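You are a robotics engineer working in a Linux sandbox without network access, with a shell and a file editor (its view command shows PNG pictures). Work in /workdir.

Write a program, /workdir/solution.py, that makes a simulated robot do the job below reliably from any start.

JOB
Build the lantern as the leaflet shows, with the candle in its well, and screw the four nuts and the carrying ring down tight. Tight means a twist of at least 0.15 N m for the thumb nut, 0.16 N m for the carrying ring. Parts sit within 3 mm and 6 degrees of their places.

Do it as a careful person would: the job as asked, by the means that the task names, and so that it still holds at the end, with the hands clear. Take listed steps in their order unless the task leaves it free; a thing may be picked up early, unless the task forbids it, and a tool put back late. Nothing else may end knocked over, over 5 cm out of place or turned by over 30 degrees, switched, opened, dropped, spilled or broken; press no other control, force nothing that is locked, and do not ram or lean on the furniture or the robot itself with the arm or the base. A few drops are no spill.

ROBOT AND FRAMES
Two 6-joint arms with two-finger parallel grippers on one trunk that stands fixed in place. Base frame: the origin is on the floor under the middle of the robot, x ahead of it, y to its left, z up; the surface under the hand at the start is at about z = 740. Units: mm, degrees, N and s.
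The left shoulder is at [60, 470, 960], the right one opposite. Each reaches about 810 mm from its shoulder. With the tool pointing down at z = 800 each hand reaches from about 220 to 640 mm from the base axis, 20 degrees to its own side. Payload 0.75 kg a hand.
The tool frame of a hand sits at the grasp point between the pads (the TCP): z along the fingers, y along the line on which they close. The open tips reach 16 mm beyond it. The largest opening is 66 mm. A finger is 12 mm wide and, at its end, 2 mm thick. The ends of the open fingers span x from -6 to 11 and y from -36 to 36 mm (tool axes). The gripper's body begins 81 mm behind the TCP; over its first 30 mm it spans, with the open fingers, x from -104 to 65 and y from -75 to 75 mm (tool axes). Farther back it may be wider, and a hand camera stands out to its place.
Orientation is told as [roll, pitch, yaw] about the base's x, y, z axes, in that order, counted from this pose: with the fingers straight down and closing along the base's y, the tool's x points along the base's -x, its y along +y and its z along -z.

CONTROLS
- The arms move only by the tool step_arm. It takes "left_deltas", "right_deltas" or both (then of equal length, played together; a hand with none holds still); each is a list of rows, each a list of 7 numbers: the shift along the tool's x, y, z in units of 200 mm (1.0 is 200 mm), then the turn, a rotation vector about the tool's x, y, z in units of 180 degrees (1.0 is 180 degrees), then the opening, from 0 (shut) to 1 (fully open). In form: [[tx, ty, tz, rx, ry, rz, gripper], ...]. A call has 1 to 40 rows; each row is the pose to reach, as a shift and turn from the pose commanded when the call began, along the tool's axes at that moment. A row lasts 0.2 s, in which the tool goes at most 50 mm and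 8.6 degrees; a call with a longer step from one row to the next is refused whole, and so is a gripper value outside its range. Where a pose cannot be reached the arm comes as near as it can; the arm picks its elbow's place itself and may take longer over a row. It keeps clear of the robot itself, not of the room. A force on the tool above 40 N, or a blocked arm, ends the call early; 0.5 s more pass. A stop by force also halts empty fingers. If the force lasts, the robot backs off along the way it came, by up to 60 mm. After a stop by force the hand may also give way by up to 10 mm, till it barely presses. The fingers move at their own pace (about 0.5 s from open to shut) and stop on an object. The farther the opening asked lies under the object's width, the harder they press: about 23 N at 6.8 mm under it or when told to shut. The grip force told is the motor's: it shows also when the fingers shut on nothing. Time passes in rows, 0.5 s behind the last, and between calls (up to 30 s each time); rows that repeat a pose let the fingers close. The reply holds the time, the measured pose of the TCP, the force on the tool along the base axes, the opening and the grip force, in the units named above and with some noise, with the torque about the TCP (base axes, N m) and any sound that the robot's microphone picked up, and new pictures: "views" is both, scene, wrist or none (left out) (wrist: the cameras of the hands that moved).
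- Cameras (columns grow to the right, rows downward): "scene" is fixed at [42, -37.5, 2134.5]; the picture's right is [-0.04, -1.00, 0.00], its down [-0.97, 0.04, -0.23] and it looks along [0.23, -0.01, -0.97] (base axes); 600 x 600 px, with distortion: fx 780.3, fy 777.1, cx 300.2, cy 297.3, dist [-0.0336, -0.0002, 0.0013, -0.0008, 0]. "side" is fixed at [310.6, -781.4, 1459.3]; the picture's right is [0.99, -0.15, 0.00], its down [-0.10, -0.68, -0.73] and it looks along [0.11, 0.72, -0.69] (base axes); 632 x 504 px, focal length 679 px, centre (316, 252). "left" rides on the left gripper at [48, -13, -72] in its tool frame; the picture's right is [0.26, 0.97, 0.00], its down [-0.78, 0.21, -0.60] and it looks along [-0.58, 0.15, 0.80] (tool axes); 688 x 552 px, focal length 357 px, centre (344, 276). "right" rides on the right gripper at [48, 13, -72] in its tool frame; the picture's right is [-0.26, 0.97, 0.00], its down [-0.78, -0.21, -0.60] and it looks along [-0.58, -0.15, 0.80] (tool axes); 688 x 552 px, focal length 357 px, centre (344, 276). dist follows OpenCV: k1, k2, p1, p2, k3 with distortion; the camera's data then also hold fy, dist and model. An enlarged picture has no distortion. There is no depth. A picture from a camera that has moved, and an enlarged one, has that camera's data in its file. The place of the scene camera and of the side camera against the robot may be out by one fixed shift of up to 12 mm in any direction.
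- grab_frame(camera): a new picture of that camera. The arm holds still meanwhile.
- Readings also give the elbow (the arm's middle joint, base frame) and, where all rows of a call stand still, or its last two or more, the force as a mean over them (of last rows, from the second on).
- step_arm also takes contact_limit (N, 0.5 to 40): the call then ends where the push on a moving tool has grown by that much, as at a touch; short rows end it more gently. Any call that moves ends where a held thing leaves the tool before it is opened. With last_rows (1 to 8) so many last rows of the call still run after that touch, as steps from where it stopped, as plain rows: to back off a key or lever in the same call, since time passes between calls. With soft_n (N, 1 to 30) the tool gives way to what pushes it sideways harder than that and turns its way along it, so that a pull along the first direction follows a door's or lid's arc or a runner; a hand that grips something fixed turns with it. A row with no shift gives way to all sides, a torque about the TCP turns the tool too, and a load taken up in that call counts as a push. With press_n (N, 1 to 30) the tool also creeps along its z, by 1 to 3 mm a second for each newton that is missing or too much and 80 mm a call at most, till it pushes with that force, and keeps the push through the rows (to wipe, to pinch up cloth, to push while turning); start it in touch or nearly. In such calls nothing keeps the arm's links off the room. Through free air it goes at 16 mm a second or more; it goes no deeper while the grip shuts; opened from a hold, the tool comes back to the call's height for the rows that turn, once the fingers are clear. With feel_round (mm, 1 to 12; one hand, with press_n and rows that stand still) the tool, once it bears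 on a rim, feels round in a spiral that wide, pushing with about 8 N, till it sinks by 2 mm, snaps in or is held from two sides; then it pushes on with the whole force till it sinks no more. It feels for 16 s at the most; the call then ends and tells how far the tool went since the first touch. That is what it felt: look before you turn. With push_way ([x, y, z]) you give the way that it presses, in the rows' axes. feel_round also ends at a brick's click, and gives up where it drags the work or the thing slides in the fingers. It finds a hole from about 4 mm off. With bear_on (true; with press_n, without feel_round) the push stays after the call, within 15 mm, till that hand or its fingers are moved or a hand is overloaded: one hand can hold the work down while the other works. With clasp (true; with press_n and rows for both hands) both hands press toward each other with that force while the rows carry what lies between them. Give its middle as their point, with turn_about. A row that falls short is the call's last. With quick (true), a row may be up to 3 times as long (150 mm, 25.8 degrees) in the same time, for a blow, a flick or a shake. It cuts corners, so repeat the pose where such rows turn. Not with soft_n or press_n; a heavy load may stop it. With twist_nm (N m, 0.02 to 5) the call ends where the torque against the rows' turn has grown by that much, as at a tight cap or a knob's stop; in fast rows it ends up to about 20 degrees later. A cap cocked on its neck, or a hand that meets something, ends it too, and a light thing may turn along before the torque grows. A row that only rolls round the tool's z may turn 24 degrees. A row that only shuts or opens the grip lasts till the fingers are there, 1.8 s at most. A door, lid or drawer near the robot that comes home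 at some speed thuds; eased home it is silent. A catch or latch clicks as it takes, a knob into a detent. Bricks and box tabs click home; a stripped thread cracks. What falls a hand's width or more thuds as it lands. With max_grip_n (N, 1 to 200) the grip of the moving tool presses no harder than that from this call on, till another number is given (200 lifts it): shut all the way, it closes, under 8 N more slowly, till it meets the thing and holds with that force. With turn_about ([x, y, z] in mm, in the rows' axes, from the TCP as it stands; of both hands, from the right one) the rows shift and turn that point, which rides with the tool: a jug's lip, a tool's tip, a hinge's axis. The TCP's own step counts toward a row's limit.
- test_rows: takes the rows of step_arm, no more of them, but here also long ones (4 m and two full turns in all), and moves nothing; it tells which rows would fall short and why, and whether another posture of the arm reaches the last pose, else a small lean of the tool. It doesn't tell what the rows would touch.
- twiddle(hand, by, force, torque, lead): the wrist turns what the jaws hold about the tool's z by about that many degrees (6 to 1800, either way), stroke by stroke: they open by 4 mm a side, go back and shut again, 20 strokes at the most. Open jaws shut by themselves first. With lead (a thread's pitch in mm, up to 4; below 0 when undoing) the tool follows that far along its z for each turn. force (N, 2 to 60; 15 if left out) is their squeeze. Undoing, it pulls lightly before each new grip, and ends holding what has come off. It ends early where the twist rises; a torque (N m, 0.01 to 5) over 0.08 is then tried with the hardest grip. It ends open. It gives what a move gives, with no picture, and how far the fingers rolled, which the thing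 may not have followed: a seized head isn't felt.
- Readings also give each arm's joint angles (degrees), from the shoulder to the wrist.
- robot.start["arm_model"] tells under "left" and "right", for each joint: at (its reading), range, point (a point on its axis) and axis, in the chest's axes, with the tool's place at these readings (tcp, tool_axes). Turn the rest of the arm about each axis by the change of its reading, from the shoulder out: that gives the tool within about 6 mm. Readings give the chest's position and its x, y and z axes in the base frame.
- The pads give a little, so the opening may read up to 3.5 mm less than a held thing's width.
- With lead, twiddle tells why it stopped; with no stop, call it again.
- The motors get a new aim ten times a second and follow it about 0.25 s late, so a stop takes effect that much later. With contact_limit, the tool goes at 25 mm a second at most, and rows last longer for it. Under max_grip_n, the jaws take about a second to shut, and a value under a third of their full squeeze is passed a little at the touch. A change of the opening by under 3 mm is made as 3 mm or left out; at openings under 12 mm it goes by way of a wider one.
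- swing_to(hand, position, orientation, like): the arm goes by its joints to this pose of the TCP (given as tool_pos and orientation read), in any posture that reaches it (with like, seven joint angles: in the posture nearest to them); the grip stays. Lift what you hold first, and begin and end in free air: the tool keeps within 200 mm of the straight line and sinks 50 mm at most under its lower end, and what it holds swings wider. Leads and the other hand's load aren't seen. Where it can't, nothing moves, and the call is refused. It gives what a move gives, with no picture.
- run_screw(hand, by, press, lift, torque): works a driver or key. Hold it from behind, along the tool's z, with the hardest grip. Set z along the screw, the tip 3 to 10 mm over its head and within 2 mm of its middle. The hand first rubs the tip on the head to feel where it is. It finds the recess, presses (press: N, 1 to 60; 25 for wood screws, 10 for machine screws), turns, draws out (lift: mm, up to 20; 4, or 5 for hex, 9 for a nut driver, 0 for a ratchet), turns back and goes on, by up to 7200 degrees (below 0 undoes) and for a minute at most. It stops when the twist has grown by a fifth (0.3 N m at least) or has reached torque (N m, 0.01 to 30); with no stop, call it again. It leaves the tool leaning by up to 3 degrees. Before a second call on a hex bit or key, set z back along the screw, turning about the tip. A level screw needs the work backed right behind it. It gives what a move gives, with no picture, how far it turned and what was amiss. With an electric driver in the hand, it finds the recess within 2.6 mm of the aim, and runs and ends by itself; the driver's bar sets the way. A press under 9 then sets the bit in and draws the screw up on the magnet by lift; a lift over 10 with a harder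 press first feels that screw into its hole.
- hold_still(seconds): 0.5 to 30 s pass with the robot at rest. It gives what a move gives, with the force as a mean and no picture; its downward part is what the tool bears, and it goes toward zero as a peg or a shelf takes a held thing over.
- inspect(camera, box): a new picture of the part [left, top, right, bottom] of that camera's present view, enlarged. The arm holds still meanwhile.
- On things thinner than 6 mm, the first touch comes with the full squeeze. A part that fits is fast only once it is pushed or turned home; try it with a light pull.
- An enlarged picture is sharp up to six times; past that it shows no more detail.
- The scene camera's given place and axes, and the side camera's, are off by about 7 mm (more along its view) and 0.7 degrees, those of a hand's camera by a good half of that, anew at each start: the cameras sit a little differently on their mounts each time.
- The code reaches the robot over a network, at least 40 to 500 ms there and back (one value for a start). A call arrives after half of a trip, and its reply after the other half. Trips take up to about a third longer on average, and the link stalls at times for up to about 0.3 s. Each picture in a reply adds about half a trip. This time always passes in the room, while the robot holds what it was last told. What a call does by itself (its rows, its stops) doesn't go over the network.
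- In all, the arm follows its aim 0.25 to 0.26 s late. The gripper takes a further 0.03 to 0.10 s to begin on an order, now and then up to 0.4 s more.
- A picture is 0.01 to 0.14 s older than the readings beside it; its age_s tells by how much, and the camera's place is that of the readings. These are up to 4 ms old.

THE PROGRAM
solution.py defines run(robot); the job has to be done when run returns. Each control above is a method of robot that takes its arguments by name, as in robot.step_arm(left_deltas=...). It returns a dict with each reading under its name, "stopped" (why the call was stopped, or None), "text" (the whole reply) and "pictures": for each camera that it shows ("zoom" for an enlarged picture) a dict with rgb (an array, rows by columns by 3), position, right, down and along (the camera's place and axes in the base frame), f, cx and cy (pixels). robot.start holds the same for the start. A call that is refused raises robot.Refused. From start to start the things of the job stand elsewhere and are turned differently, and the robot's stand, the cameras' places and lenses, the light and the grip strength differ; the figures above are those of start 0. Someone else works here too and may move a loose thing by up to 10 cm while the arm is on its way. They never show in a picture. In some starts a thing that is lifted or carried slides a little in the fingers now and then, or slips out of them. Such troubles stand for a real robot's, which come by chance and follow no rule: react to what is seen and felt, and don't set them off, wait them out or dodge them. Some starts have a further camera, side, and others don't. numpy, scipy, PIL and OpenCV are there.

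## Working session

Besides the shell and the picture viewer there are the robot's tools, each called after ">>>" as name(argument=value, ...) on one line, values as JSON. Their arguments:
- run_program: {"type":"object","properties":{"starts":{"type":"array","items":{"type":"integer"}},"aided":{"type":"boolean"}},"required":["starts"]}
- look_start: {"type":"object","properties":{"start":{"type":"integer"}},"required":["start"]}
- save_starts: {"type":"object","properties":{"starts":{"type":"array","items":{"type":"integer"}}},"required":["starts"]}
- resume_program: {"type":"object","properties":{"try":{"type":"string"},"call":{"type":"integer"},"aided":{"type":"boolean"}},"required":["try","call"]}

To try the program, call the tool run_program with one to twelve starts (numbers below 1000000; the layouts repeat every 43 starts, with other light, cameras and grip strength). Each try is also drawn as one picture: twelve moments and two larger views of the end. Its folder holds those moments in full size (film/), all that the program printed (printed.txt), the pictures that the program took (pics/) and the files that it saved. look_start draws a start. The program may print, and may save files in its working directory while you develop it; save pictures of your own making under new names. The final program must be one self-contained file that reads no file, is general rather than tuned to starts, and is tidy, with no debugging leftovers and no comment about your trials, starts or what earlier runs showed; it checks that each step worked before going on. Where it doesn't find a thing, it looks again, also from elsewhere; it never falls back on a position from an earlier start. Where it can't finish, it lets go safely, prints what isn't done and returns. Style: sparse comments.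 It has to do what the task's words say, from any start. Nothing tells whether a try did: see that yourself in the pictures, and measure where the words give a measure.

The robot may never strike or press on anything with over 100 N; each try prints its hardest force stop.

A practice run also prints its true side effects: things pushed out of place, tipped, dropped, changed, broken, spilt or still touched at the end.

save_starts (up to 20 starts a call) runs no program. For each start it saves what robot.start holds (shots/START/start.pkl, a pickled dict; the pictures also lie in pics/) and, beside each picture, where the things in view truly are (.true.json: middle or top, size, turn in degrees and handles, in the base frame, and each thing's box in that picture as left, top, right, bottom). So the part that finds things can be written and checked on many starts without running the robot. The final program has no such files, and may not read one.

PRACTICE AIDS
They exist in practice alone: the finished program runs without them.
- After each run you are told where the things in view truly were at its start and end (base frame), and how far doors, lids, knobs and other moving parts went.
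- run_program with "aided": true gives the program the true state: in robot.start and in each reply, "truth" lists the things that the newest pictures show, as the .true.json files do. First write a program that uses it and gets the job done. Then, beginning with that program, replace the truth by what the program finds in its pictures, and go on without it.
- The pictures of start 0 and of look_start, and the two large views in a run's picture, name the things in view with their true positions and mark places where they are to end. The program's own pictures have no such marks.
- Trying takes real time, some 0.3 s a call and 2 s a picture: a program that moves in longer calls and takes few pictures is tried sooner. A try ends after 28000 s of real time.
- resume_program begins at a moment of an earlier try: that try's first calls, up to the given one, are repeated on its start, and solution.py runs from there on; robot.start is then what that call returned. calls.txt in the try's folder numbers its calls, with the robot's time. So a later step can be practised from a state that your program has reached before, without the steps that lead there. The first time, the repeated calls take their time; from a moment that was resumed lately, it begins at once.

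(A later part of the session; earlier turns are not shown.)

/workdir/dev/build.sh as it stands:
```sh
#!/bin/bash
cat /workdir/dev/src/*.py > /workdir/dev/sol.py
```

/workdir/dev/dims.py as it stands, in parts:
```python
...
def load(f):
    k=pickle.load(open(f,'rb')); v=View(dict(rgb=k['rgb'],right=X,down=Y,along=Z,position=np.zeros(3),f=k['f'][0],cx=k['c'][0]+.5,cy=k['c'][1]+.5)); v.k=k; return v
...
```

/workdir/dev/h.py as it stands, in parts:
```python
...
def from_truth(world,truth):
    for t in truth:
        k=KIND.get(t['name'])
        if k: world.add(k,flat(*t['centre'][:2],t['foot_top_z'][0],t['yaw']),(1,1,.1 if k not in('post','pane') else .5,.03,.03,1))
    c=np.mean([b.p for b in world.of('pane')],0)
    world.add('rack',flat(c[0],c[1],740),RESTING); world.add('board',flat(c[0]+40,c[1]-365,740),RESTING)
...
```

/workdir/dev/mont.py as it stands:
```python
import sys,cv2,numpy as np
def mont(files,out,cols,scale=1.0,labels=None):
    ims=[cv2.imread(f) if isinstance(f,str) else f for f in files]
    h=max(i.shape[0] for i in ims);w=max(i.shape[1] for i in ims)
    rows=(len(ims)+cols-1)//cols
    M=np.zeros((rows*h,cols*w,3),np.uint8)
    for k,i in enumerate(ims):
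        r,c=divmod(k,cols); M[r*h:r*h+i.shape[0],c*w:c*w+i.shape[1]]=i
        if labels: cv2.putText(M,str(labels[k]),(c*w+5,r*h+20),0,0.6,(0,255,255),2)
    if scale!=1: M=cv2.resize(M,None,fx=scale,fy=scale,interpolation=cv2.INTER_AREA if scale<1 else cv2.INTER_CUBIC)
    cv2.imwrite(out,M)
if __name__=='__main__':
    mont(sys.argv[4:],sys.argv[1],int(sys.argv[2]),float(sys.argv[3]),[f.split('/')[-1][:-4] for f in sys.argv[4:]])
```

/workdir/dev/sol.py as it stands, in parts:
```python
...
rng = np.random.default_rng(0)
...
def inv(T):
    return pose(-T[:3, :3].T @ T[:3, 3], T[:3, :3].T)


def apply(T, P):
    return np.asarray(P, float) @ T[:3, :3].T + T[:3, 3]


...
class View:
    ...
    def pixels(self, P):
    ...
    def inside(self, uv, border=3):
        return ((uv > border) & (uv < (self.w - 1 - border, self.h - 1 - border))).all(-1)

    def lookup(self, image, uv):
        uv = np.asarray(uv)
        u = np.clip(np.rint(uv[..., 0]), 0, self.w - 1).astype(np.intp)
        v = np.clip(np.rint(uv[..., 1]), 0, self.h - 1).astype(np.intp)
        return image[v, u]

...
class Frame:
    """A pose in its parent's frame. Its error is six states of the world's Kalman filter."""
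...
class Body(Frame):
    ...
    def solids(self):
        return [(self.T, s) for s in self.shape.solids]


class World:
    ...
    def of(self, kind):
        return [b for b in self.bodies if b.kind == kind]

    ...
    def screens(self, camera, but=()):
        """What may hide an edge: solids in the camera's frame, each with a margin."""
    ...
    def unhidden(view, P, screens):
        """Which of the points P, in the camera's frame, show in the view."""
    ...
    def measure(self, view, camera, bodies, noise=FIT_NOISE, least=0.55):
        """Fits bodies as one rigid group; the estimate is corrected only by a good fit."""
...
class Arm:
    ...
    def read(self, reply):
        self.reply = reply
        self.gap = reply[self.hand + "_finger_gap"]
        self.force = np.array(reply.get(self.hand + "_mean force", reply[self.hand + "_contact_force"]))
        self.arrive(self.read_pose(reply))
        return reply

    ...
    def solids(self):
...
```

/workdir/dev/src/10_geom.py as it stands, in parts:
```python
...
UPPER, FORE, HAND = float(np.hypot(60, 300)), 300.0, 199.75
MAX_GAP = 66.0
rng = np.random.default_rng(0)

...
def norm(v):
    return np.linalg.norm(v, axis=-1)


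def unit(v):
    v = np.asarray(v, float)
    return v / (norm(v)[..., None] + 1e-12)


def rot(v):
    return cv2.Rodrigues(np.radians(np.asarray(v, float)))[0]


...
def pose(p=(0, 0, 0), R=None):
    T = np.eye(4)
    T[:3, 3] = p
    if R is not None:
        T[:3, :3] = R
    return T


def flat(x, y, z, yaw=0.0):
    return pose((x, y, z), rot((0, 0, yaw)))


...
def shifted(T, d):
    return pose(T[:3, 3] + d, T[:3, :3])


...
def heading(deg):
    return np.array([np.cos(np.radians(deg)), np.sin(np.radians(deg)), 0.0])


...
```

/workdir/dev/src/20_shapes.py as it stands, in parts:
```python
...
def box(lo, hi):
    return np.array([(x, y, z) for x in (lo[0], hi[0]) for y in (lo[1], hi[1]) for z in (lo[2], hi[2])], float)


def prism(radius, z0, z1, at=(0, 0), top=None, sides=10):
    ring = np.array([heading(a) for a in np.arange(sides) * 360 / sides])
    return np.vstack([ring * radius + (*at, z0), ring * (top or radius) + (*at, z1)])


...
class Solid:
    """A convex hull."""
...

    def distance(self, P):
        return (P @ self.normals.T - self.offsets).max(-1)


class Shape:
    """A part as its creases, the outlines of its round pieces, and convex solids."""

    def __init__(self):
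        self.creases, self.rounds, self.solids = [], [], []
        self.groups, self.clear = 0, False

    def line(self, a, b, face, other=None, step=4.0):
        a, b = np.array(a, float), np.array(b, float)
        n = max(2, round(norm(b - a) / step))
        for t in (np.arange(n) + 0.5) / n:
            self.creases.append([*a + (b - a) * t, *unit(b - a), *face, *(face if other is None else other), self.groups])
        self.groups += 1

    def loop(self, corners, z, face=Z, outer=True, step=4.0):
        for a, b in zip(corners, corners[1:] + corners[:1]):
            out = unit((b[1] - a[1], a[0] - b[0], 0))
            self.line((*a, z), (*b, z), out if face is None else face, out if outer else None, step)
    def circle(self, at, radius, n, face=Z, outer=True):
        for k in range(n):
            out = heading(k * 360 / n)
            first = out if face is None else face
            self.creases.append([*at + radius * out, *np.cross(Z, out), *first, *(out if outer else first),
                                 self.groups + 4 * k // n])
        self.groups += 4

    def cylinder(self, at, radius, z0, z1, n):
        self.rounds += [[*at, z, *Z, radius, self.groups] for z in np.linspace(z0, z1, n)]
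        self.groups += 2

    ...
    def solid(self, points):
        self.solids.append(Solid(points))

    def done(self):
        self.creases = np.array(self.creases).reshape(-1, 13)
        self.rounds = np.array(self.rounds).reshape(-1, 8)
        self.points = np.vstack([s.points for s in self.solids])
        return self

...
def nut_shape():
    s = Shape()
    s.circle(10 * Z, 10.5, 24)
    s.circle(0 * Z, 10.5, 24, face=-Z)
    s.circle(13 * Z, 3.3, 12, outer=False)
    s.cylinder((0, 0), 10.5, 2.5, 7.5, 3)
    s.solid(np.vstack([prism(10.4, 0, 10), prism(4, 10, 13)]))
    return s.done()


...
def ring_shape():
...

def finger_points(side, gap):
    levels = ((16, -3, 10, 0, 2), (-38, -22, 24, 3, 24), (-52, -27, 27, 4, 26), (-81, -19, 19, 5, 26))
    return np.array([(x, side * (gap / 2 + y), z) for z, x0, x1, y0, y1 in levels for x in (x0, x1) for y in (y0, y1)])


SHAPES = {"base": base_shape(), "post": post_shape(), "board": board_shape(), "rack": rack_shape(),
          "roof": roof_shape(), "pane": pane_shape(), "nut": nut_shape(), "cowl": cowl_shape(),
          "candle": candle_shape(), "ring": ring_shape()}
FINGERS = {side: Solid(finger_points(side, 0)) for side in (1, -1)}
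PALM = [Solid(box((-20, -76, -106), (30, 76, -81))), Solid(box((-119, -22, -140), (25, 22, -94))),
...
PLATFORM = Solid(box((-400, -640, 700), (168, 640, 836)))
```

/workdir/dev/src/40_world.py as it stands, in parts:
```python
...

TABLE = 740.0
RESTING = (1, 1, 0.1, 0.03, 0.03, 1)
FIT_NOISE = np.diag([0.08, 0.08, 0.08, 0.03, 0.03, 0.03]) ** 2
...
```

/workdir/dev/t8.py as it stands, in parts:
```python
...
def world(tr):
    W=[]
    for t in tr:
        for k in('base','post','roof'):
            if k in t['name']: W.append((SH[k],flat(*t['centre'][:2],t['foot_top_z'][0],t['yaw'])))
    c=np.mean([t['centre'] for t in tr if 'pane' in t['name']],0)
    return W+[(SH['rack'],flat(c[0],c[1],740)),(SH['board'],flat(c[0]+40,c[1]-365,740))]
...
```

View /workdir/view/a.png

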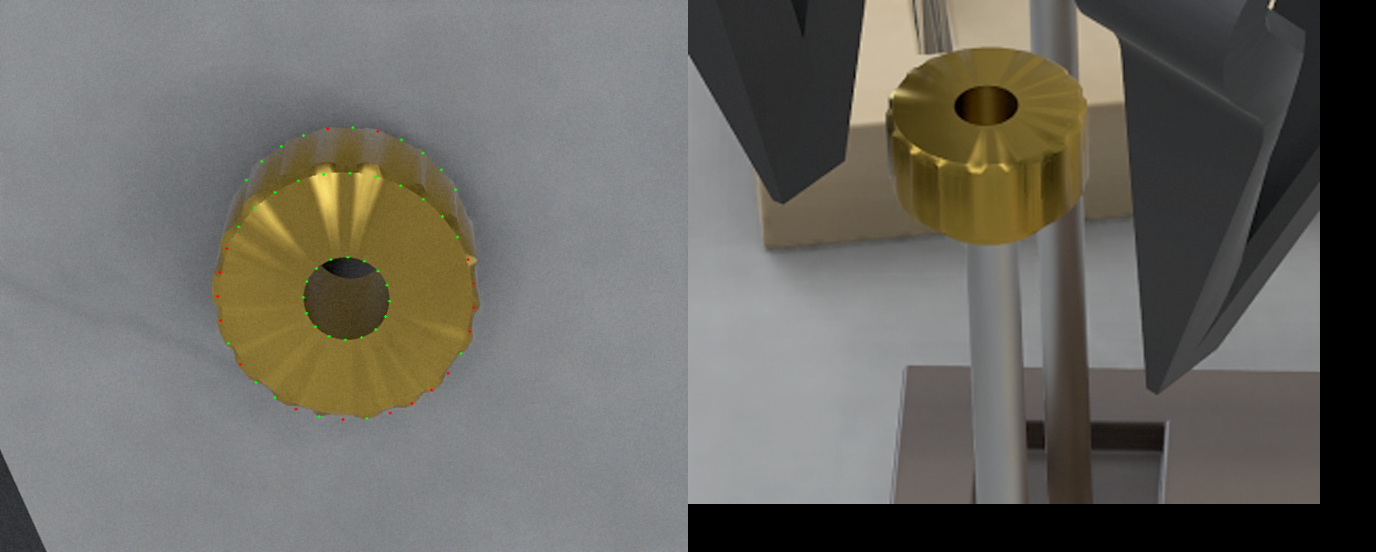

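```bash
cd /workdir; python3 - <<'E'
import re
p='dev/src/20_shapes.py'; s=open(p).read()
s=s.replace('''    s.circle(10 * Z, 10.5, 24)
    s.circle(0 * Z, 10.5, 24, face=-Z)
    s.circle(13 * Z, 3.3, 12, outer=False)
    s.cylinder((0, 0), 10.5, 2.5, 7.5, 3)
    s.solid(np.vstack([prism(10.4, 0, 10), prism(4, 10, 13)]))
''','''    s.circle(13 * Z, 10.1, 24)
    s.circle(3 * Z, 10.2, 24, face=-Z)
    s.circle(13 * Z, 3.4, 16, outer=False)
    s.cylinder((0, 0), 10.3, 5, 11, 3)
    s.solid(np.vstack([prism(10.1, 3, 13), prism(7, 0, 3)]))
''')
open(p,'w').write(s)
E
bash dev/build.sh; cat > dev/t24.py <<'E'
import sys; sys.path.insert(0,'/workdir/dev')
from h import *
import collections
S=collections.defaultdict(list)
def inner(shape,n=60):
    so=shape.solids[0]; w=rng.dirichlet(np.ones(len(so.points))*.15,n); return w@so.points
for s in range(0,46):
    st=pickle.load(open(f'shots/{s}/start.pkl','rb'))
    truth={}
    for c in st['pictures']:
        for t in json.load(open(f'shots/{s}/pics/000_{c}.true.json')): truth[t['name'],tuple(t['centre'])]=t
    for c in st['pictures']:
        w=World(); A={h:Arm(type('R',(),dict(start=st)),w,h) for h in('left','right')}
        from_truth(w,truth.values()); v=View(st['pictures'][c])
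        if len(w.of('pane'))<4: continue
        cam=A[c].camera if c in A else Frame(w,v.told,None,(7,7,12,.7,.7,.7))
        big=[b for b in w.bodies if b.kind in('base','rack','board','roof','post')]
        if not w.measure(v,cam,big,np.diag([1,1,1,.3,.3,.3])**2).good: continue
        g=np.array([(x,y,740) for x in range(250,650,12) for y in range(-400,400,12)],float); Pc=apply(inv(cam.T),g); ok=w.unhidden(v,Pc,w.screens(cam))
        if ok.sum()<50: continue
        px=v.lookup(v.soft,v.pixels(Pc[ok])); grey=np.median(px,0)
        def feat(px):
            l=np.log((px+2)/(grey+2)); return np.c_[l[:,1],l[:,0]-l[:,2],l[:,0]-l[:,1]]
        tag='H' if c in A else 'S'
        S['table',tag].append(feat(px[::10])); S['grey',tag].append(np.r_[grey[1],np.log(grey[0]/grey[2]),np.log(grey[0]/grey[1])][None])
        for b in w.bodies:
            if b.kind=='pane': continue
            Pc=apply(inv(cam.T)@b.T,inner(b.shape)); ok=w.unhidden(v,Pc,w.screens(cam,[b]))
            if ok.mean()>.6: S[b.kind,tag].append(feat(v.lookup(v.soft,v.pixels(Pc[ok]))))
pickle.dump(dict(S),open('dev/col.pkl','wb'))
for k in sorted(S):
    a=np.vstack(S[k]); print(k,len(S[k]),*np.percentile(a,(5,20,50,80,95),axis=0).T)
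E
time python3 dev/t24.py
```

```text
Traceback (most recent call last):
  File "/workdir/dev/t24.py", line 11, in <module>
    for t in json.load(open(f'shots/{s}/pics/000_{c}.true.json')): truth[t['name'],tuple(t['centre'])]=t
                                                                         ~^^^^^^^^
TypeError: string indices must be integers, not 'str'

real	0m0.411s
user	0m0.574s
sys	0m0.035s
```

```bash
cd /workdir; head -c 300 shots/0/pics/000_scene.true.json; echo; python3 - <<'E'
import json
d=json.load(open('/workdir/shots/0/pics/000_scene.true.json')); print(d.keys())
E
sed -i "s/true.json')):/true.json'))['things']:/" dev/t24.py; time python3 dev/t24.py
```

```text
{"time_s": 0.0, "things": [{"name": "lantern base", "centre": [433.0, -37.0, 819.0], "size": [144.0, 144.0, 157.0], "yaw": 172.0, "tilt": 0, "foot_top_z": [740.0, 897.0], "box": [249, 208, 332, 306]}, {"name": "grooved corner post", "centre": [460.0, -180.0, 810.0], "size": [22.0, 22.0, 120.0], "yaw
dict_keys(['time_s', 'things'])
('base', 'H') 42 [-1.29 -0.99 -0.78 -0.66 -0.56] [0.07 0.16 0.22 0.27 0.32] [0.05 0.11 0.14 0.16 0.18]
('base', 'S') 66 [-1.35 -0.94 -0.74 -0.61 -0.47] [0.06 0.13 0.19 0.26 0.32] [0.04 0.09 0.12 0.16 0.18]
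('board', 'H') 7 [-0.29 -0.16 -0.01  0.13  0.19] [0.18 0.33 0.36 0.43 0.51] [0.07 0.11 0.12 0.15 0.17]
('board', 'S') 27 [-0.4  -0.21 -0.05  0.08  0.16] [0.18 0.29 0.35 0.41 0.49] [0.07 0.1  0.12 0.15 0.17]
('candle', 'H') 39 [-0.1   0.03  0.23  0.32  0.41] [0.11 0.13 0.16 0.19 0.28] [0.02 0.03 0.04 0.05 0.09]
('candle', 'S') 76 [-0.14 -0.02  0.23  0.32  0.42] [0.07 0.13 0.16 0.2  0.29] [0.01 0.03 0.04 0.05 0.09]
('cowl', 'H') 35 [-1.89 -0.73 -0.46 -0.1   0.07] [0.81 0.88 0.92 0.96 1.43] [0.44 0.46 0.5  0.52 0.76]
('cowl', 'S') 73 [-1.04 -0.61 -0.33 -0.07  0.06] [0.55 0.83 0.89 0.96 1.17] [0.33 0.45 0.48 0.51 0.65]
('grey', 'H') 90 [110.6  116.37 126.62 134.73 142.7 ] [-0.05 -0.02  0.03  0.06  0.09] [-0.03 -0.02  0.01  0.03  0.05]
('grey', 'S') 92 [110.27 116.46 124.73 133.16 138.49] [-0.03 -0.01  0.02  0.05  0.09] [-0.03 -0.01  0.01  0.03  0.05]
('nut', 'H') 138 [-1.43 -0.72 -0.28  0.01  0.31] [0.85 1.07 1.2  1.32 1.65] [0.15 0.2  0.23 0.25 0.32]
('nut', 'S') 308 [-0.82 -0.51 -0.23  0.06  0.26] [0.82 0.96 1.09 1.3  1.56] [0.15 0.19 0.21 0.25 0.29]
('post', 'H') 157 [-0.35 -0.09  0.09  0.2   0.35] [-0.02  0.01  0.03  0.06  0.15] [-0.01 -0.    0.01  0.02  0.06]
('post', 'S') 310 [-0.41 -0.2   0.01  0.18  0.33] [-0.03  0.01  0.05  0.1   0.2 ] [-0.02 -0.    0.01  0.03  0.07]
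('rack', 'H') 46 [-0.31 -0.14 -0.03  0.1   0.22] [0.02 0.21 0.38 0.47 0.53] [0.   0.07 0.14 0.17 0.19]
('rack', 'S') 75 [-0.54 -0.17 -0.01  0.09  0.18] [0.2  0.31 0.38 0.45 0.52] [0.08 0.11 0.13 0.16 0.19]
('roof', 'H') 25 [-1.02 -0.84 -0.69 -0.54  0.24] [0.01 0.13 0.24 0.3  0.35] [0.   0.08 0.14 0.17 0.19]
('roof', 'S') 73 [-1.03 -0.83 -0.68 -0.52  0.04] [0.03 0.11 0.21 0.28 0.33] [0.01 0.07 0.13 0.16 0.18]
('table', 'H') 90 [-0.37 -0.12 -0.    0.06  0.11] [-0.03 -0.01 -0.    0.01  0.07] [-0.01 -0.01 -0.    0.01  0.03]
('table', 'S') 92 [-0.37 -0.1  -0.    0.06  0.12] [-0.03 -0.01 -0.    0.01  0.08] [-0.01 -0.01 -0.    0.01  0.03]
real	1m5.124s
user	1m52.865s
sys	0m1.163s
```

```bash
cd /workdir; python3 - <<'E'
p='dev/src/20_shapes.py'; s=open(p).read()
s=s.replace('''def finger_points(side, gap):
    levels = ((16, -3, 10, 0, 2), (-38, -22, 24, 3, 24), (-52, -27, 27, 4, 26), (-81, -19, 19, 5, 26))
    return np.array([(x, side * (gap / 2 + y), z) for z, x0, x1, y0, y1 in levels for x in (x0, x1) for y in (y0, y1)])
''','''def leaflet_shape():
    s = Shape()
    up, face = np.array([151.5, 0, 262.4]), np.array([-0.866, 0, 0.5])
    corners = [214 * Y, -214 * Y, up - 214 * Y, up + 214 * Y]
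    for a, b in zip(corners, corners[1:] + corners[:1]):
        s.line(a, b, face, step=12)
    s.solid([c - depth * face for c in corners for depth in (0, 3)])
    return s.done()


def fingertips_shape(gap):
    s = Shape()
    for side in (1, -1):
        for edge in (((9.6, 0.1, 17.3), (-2.3, -0.1, 17.0)), ((-2.3, -0.1, 17.0), (-17.0, 3.9, -25)),
                     ((7.4, 2.3, 17.3), (13.1, 13.4, -10))):
            s.line(*((np.array(edge) + gap / 2 * Y) * (1, side, 1)), unit((1, 0, -1)), step=2)
    s.solid(box((-1, -1, 0), (1, 1, 1)))
    s.clear = True
    return s.done()


def finger_solid(side):
    levels = ((TIP, -2.5, 9.8, 0, 2.3), (-38, -22, 24, 3, 24), (-52, -27, 27, 4, 26), (-81, -19, 19, 5, 26))
    return Solid([(x, side * y, z) for z, x0, x1, y0, y1 in levels for x in (x0, x1) for y in (y0, y1)])
''')
s=s.replace('"ring": ring_shape()}','"ring": ring_shape(), "leaflet": leaflet_shape()}').replace("{side: Solid(finger_points(side, 0)) for side","{side: finger_solid(side) for side")
s=s.replace('''    def distance(self, P):
        return (P @ self.normals.T - self.offsets).max(-1)
''','''    def distance(self, P):
        return (P @ self.normals.T - self.offsets).max(-1)

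    def fill(self, step):
        """Points of a grid that lie inside."""
        lo, hi = self.points.min(0), self.points.max(0)
        counts = np.maximum(np.round((hi - lo) / step), 1).astype(int)
        axes = [a + (b - a) * (np.arange(n) + 0.5) / n for a, b, n in zip(lo, hi, counts)]
        P = np.stack(np.meshgrid(*axes), -1).reshape(-1, 3)
        return P[self.distance(P) < 0]

    def skin(self, step):
        """Points on the surface, about step apart."""
        found = [self.points]
        for corners in self.points[ConvexHull(self.points).simplices]:
            n = int(norm(corners - corners[[1, 2, 0]]).max() * 2 / step) + 1
            found.append(np.array([(a, b, n - a - b) for a in range(n + 1) for b in range(n + 1 - a)]) @ corners / n)
        P = np.vstack(found)
        first = np.unique(np.round(P / step), axis=0, return_index=True)[1]
        return P[np.union1d(first, range(len(self.points)))]
''')
open(p,'w').write(s)
p='dev/src/10_geom.py'; s=open(p).read()
s=s.replace("MAX_GAP = 66.0\n","MAX_GAP, TIP, TABLE = 66.0, 17.3, 740.0\n"); open(p,'w').write(s)
p='dev/src/40_world.py'; s=open(p).read()
s=s.replace("TABLE = 740.0\n",""); open(p,'w').write(s)
E
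cat > dev/src/45_find.py <<'E'


# ---------------------------------------------------------------- finding things

# Bounds on log(green), log(red / blue) and log(red / green), all against the table's grey.
BROWN, WOOD = ((-1.6, 0.07, 0.05), (-0.42, 0.42, 0.25)), ((-0.5, 0.24, 0.06), (0.4, 0.65, 0.23))
WHITE, GREY = ((0.08, -0.16, -0.08), (1, 0.14, 0.06)), ((-0.55, -0.07, -0.04), (0.18, 0.08, 0.04))
COLOURS = {"base": BROWN, "roof": BROWN, "board": WOOD, "rack": WOOD, "leaflet": WHITE, "post": WHITE, "pane": WHITE,
           "candle": ((-0.25, 0.085, -0.02), (0.7, 0.27, 0.085)), "cowl": ((-2.5, 0.55, 0.36), (0.6, 1.7, 0.85)),
           "nut": ((-1.8, 0.68, 0.08), (0.9, 2.4, 0.35)), "ring": ((-4, -0.3, -0.15), (-0.7, 0.07, 0.05))}
AREA = ((150, -760), (800, 640))


def grid(lo, hi, step, z=TABLE):
    x, y = np.meshgrid(np.arange(lo[0], hi[0], step), np.arange(lo[1], hi[1], step), indexing="ij")
    return np.dstack([x, y, np.full(x.shape, z, float)])


def resting(kind, turn):
    R = rot(turn)
    return pose(-(SHAPES[kind].points @ R[2]).min() * Z, R)


def ways_to_rest(kind):
    """A part's stable poses on a table, the usual one first, each with the turn after which it looks the same."""
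    turns = {"base": [((0, 0, 0), 90)], "board": [((0, 0, 0), 90)], "rack": [((0, 0, 0), 180)],
             "leaflet": [((0, 0, 0), 360)], "roof": [((0, 0, 0), 90)], "pane": [((90, 0, 0), 180)],
             "post": [((0, 0, 0), 90), ((90, 0, 0), 180)], "ring": [((106, 0, 0), 360), ((0, 0, 0), 180)],
             "candle": [((0, 0, 0), 0), ((90, 0, 0), 360)], "cowl": [((0, 0, 0), 0), ((180, 0, 0), 0)],
             "nut": [((0, 0, 0), 0), ((180, 0, 0), 0), ((90, 0, 0), 180)]}
    return [(resting(kind, turn), period) for turn, period in turns[kind]]


class Sight:
    """A picture with its camera, and what of the table it shows."""

    def __init__(self, world, view, camera):
        self.world, self.view, self.camera = world, view, camera
        P = grid((250, -400), (650, 400), 8).reshape(-1, 3)
        colours = view.lookup(view.soft, self.pixels(P[self.shows(P)]))
        grey = np.median(colours if len(colours) > 200 else view.soft.reshape(-1, 3), 0)
        r, g, b = np.log((view.soft + 2) / (grey + 2)).transpose(2, 0, 1)
        self.tones = np.dstack([g, r - b, r - g])

    def pixels(self, P):
        return self.view.pixels(apply(inv(self.camera.T), P))

    def shows(self, P, but=()):
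        return self.world.unhidden(self.view, apply(inv(self.camera.T), P), self.world.screens(self.camera, but))

    def mask(self, bounds):
        return ((self.tones > bounds[0]) & (self.tones < bounds[1])).all(2).astype(np.float32)

    def unexplained(self, kind):
        """Where the kind's colour shows and no known thing of that colour accounts for it."""
        mask = self.mask(COLOURS[kind])
        known = [(T, s) for b in self.world.bodies if COLOURS[b.kind] == COLOURS[kind] for T, s in b.solids()]
        known += [(T, s) for arm in self.world.arms.values() for T, s in arm.solids()] + [(np.eye(4), PLATFORM)]
        for T, solid in known:
            P = apply(inv(self.camera.T) @ T, solid.points)
            if P[:, 2].min() > 5:
                outline = cv2.convexHull(np.clip(self.view.pixels(P), -5000, 5000).astype(np.int32))
                cv2.fillConvexPoly(mask, outline, 0)
        return mask

    def blobs(self, kind, ways, area=AREA):
        """Poses on the table at which a part would cover its colour, with the table round it; the best first."""
        view, shape = self.view, SHAPES[kind]
        own, table = self.unexplained(kind), self.mask(GREY)
        solids = shape.solids if kind == "ring" else shape.solids[:1]
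        size = 2 * max(s.radius for s in solids)
        inner = np.vstack([s.fill(size / 9) for s in solids])
        inner = inner[rng.permutation(len(inner))[:60]]
        hull, middle = np.vstack([s.points for s in solids]), inner.mean(0)
        places = grid(*area, np.clip(size / 16, 2.5, 16)).reshape(-1, 3)
        places = places[apply(inv(self.camera.T), places)[:, 2] > 30]
        places = places[view.inside(self.pixels(places), -view.w / 4)]
        if not len(places):
            return []
        scale = view.f[0] / np.median(norm(places - self.camera.p))
        near = cv2.blur(own, (max(3, int(size * scale * 0.7)),) * 2)
        outward = np.array([heading(a)[:2] for a in range(0, 360, 24)])
        found = []
        for rest, period in ways:
            at = places[view.lookup(near, self.pixels(places + apply(rest, middle)[2] * Z)) > 0.12]
            for yaw in np.arange(-period / 2, period / 2, 10) if period else [0]:
                T = flat(0, 0, 0, yaw) @ shifted(rest, -apply(rest, middle) * (1, 1, 0))
                if kind == "leaflet" and abs(yaw) > 60:
                    continue
                uv = self.pixels(at[:, None] + apply(T, inner))
                seen = view.inside(uv, 0)
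                score = (view.lookup(own, uv) * seen).sum(1) / np.maximum(seen.sum(1), 0.7 * len(inner))
                best = np.argsort(-score)[:400]
                uv = self.pixels(at[best, None] + apply(T, hull))
                corners = np.take_along_axis(uv, (uv @ outward.T).argmax(1)[..., None], 1)
                uv = corners + (1.5 + 3 * scale) * outward
                score = score[best] * (0.7 + 0.3 * view.lookup(table, uv).mean(1)) - 0.5 * view.lookup(own, uv).mean(1)
                found += [(s, at[k], T) for s, k in zip(score, best) if s > 0.22]
        picked = []
        for score, place, T in sorted(found, key=lambda f: -f[0]):
            if len(picked) < 8 and all(norm(place - other) > 0.6 * size for _, other, _ in picked):
                picked.append((score, place, T))
        return [(score, shifted(T, place)) for score, place, T in picked]
E
bash dev/build.sh; cat > dev/t25.py <<'E'
import sys; sys.path.insert(0,'/workdir/dev')
from h import *
from mont import mont
ims=[]
for s in range(int(sys.argv[1]),int(sys.argv[2])):
    st=pickle.load(open(f'shots/{s}/start.pkl','rb')); truth={}
    for c in st['pictures']:
        for t in json.load(open(f'shots/{s}/pics/000_{c}.true.json'))['things']: truth[t['name'],tuple(t['centre'])]=t
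    tw=World(); from_truth(tw,truth.values())
    w=World(); A={h:Arm(type('R',(),dict(start=st)),w,h) for h in('left','right')}
    v=View(st['pictures']['scene']); cam=Frame(w,v.told,None,(7,7,12,.7,.7,.7)); S=Sight(w,v,cam); line=f'{s}:'; t0=time.time(); im=v.rgb[...,::-1].copy()
    for kind in('leaflet','base','roof','board','rack','candle','cowl','nut','ring'):
        B=S.blobs(kind,ways_to_rest(kind)[:1]); o=''
        for i,(sc,T) in enumerate(B[:6 if kind=='nut' else 3]):
            ok=any(norm(T[:3,3]-b.p)<35 for b in tw.of(kind)); o+=f"{'*' if ok else ''}{int(sc*100)},"
            if kind in('leaflet','ring') and i<2:
                for u in S.pixels(apply(T,SHAPES[kind].outline(inv(T@inv(cam.T))[:3,3] if 0 else apply(inv(T),cam.p))[0])): cv2.circle(im,(int(u[0]),int(u[1])),1+(kind=='leaflet'),((0,255,0),(0,0,255))[i],-1)
        vis=[S.shows(b.p[None]+12*Z)[0] for b in tw.of(kind)]
        line+=f" {kind[:3]}{'' if all(vis) else '(hid)'} {o}"
    print(line,f'{time.time()-t0:.0f}s'); ims.append(im)
mont(ims[:15],'view/a.png',5,.6)
E
python3 dev/t25.py 0 22
```

```text
0: lea 86,75,64, bas(hid) 86,*63,40, roo *85,63,43, boa(hid) 75,57,54, rac *79,39,24, can *95,35,28, cow(hid) 27, nut(hid) *90,*85,*83,52,*23, rin 100,81,75, 2s
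1: lea 87,60, bas *65,35,26, roo 70,37,28, boa 87,*65,65, rac *93,48,43, can *56,35,32, cow *84,53, nut(hid) *90,*88,79,*70,*52,28, rin 94,86,79, 2s
2: lea 100,73,62, bas *95,75,23, roo 97,*80,26, boa 92,72,66, rac *91,64,47, can *95,27,26, cow(hid) 64, nut *95,*91,*88,*86, rin 98,88,71, 1s
3: lea 93,88,47, bas(hid) 51,38, roo(hid) 53,46,25, boa 79,66,59, rac 78,*69,50, can *88,41,29, cow *78,59,58, nut(hid) *88,*81,*80,69,63,59, rin 53,51,50, 1s
4: lea 83,82,60, bas(hid) 52,46,23, roo(hid) 57,39,25, boa 55,*40,33, rac(hid) 51,31,24, can *90,36,30, cow *93,46,27, nut *88,*86,*83,*81,37, rin 98,81,77, 1s
5: lea 83,78,59, bas *86,69,37, roo 86,*72,43, boa 67,66,*61, rac(hid) 66,50,43, can *78,29,27, cow *95,56,26, nut *83,*81,*81,73,70,46, rin 90,87,79, 1s
6: lea 100,96,65, bas *97,88,29, roo 94,*94,31, boa 87,*72,69, rac *96,53,31, can *95,35,31, cow *85,57, nut *91,*88,*86,*81,67,34, rin 71,70,70, 2s
7: lea 93,92,69, bas(hid) 84,41,23, roo *83,41,23, boa 71,64,*58, rac *76,65,48, can(hid) 39,*29,28, cow 55,53,*46, nut *85,*80,*80,*76,59,23, rin 100,64,59, 2s
8: lea 93,92,83, bas(hid) 94,39, roo *91,40,24, boa 80,*66,61, rac *81,51,46, can(hid) 35,23,22, cow *93,31,22, nut(hid) *96,*96,*95,*61,59,56, rin 90,76,76, 2s
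9: lea 92,86,56, bas(hid) 76,38,*35, roo *80,39,38, boa 82,68,*61, rac *93,44,22, can *85,27,24, cow *91,25, nut(hid) *86,86,*85,50,41,37, rin 81,81,79, 2s
10: lea 83,70,65, bas *87,40,28, roo(hid) 92,41,33, boa 65,65,*51, rac 69,*66,37, can(hid) 38,31,28, cow *95,55,29, nut *91,*90,*90,*89,67,56, rin 77,77,75, 1s
11: lea 77,66,61, bas *88,44,29, roo 94,47,31, boa 79,68,60, rac *96,67,29, can 54,*43,40, cow *96,66, nut *88,*86,*51,*50,*45,*36, rin 100,85,70, 1s
12: lea 100,73,29, bas(hid) 51,*44,32, roo(hid) *53,47,34, boa 82,67,*58, rac *79,72,49, can *70,25,23, cow(hid) 59,53,40, nut *86,*81,*80,*78,59,44, rin 84,82,78, 2s
13: lea 92,86,86, bas *89,75,29, roo 100,*86,32, boa 90,69,*62, rac *96,78,53, can(hid) 38,35,28, cow *83,58,55, nut(hid) *90,*88,86,86,*81,63, rin 96,88,85, 2s
14: lea 86,83,68, bas *97,65,35, roo 100,*74,38, boa 76,55,*50, rac *81,35,35, can *68,32,32, cow *85, nut(hid) *89,*83,*83,59,53,50, rin 85,75,69, 2s
15: lea 96,89,86, bas *97,83,40, roo 95,*88,44, boa 82,67,*65, rac *92,46,42, can *86,30,24, cow *93,22, nut *88,*81,*75,*73,64,49, rin 95,64,59, 2s
16: lea 89,87,67, bas(hid) 83,44, roo *88,41, boa 83,*67,66, rac 85,46,35, can(hid) 29,24,22, cow 91,59,31, nut(hid) *88,*85,79,49,29, rin 87,85,83, 2s
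17: lea 86,86,77, bas(hid) 86,*53,40, roo *83,57,42, boa 57,47,*43, rac(hid) 63,*47,30, can *93,45,24, cow(hid) 61,26, nut(hid) *90,*85,70,61,59,58, rin 85,82,78, 3s
18: lea 92,79,53, bas *88,80,38, roo *94,91,41, boa 82,64,*63, rac *71,69,43, can *85,31,31, cow(hid) 59,*58,23, nut *91,*90,*88,*85,66,59, rin 98,82,79, 1s
19: lea 83,73,58, bas *97,77,40, roo 98,*86,43, boa 64,61,*55, rac(hid) 54,43,37, can *64,28,24, cow *100,49,27, nut *91,*88,*88,*86,69,51, rin 98,85,84, 1s
20: lea 100,68,66, bas *100,31, roo(hid) 100,33,24, boa 69,*60,53, rac(hid) 70,*69,48, can *75,22, cow *90,57,23, nut *85,*85,76,*76,*53,42, rin 96,73,71, 2s
21: lea 86,86,80, bas *97,89,43, roo 94,*83,52, boa 84,71,61, rac *88,60,37, can *83,41,29, cow *68,24, nut *91,*90,*85,*84,83,71, rin 100,82,74, 1s
```

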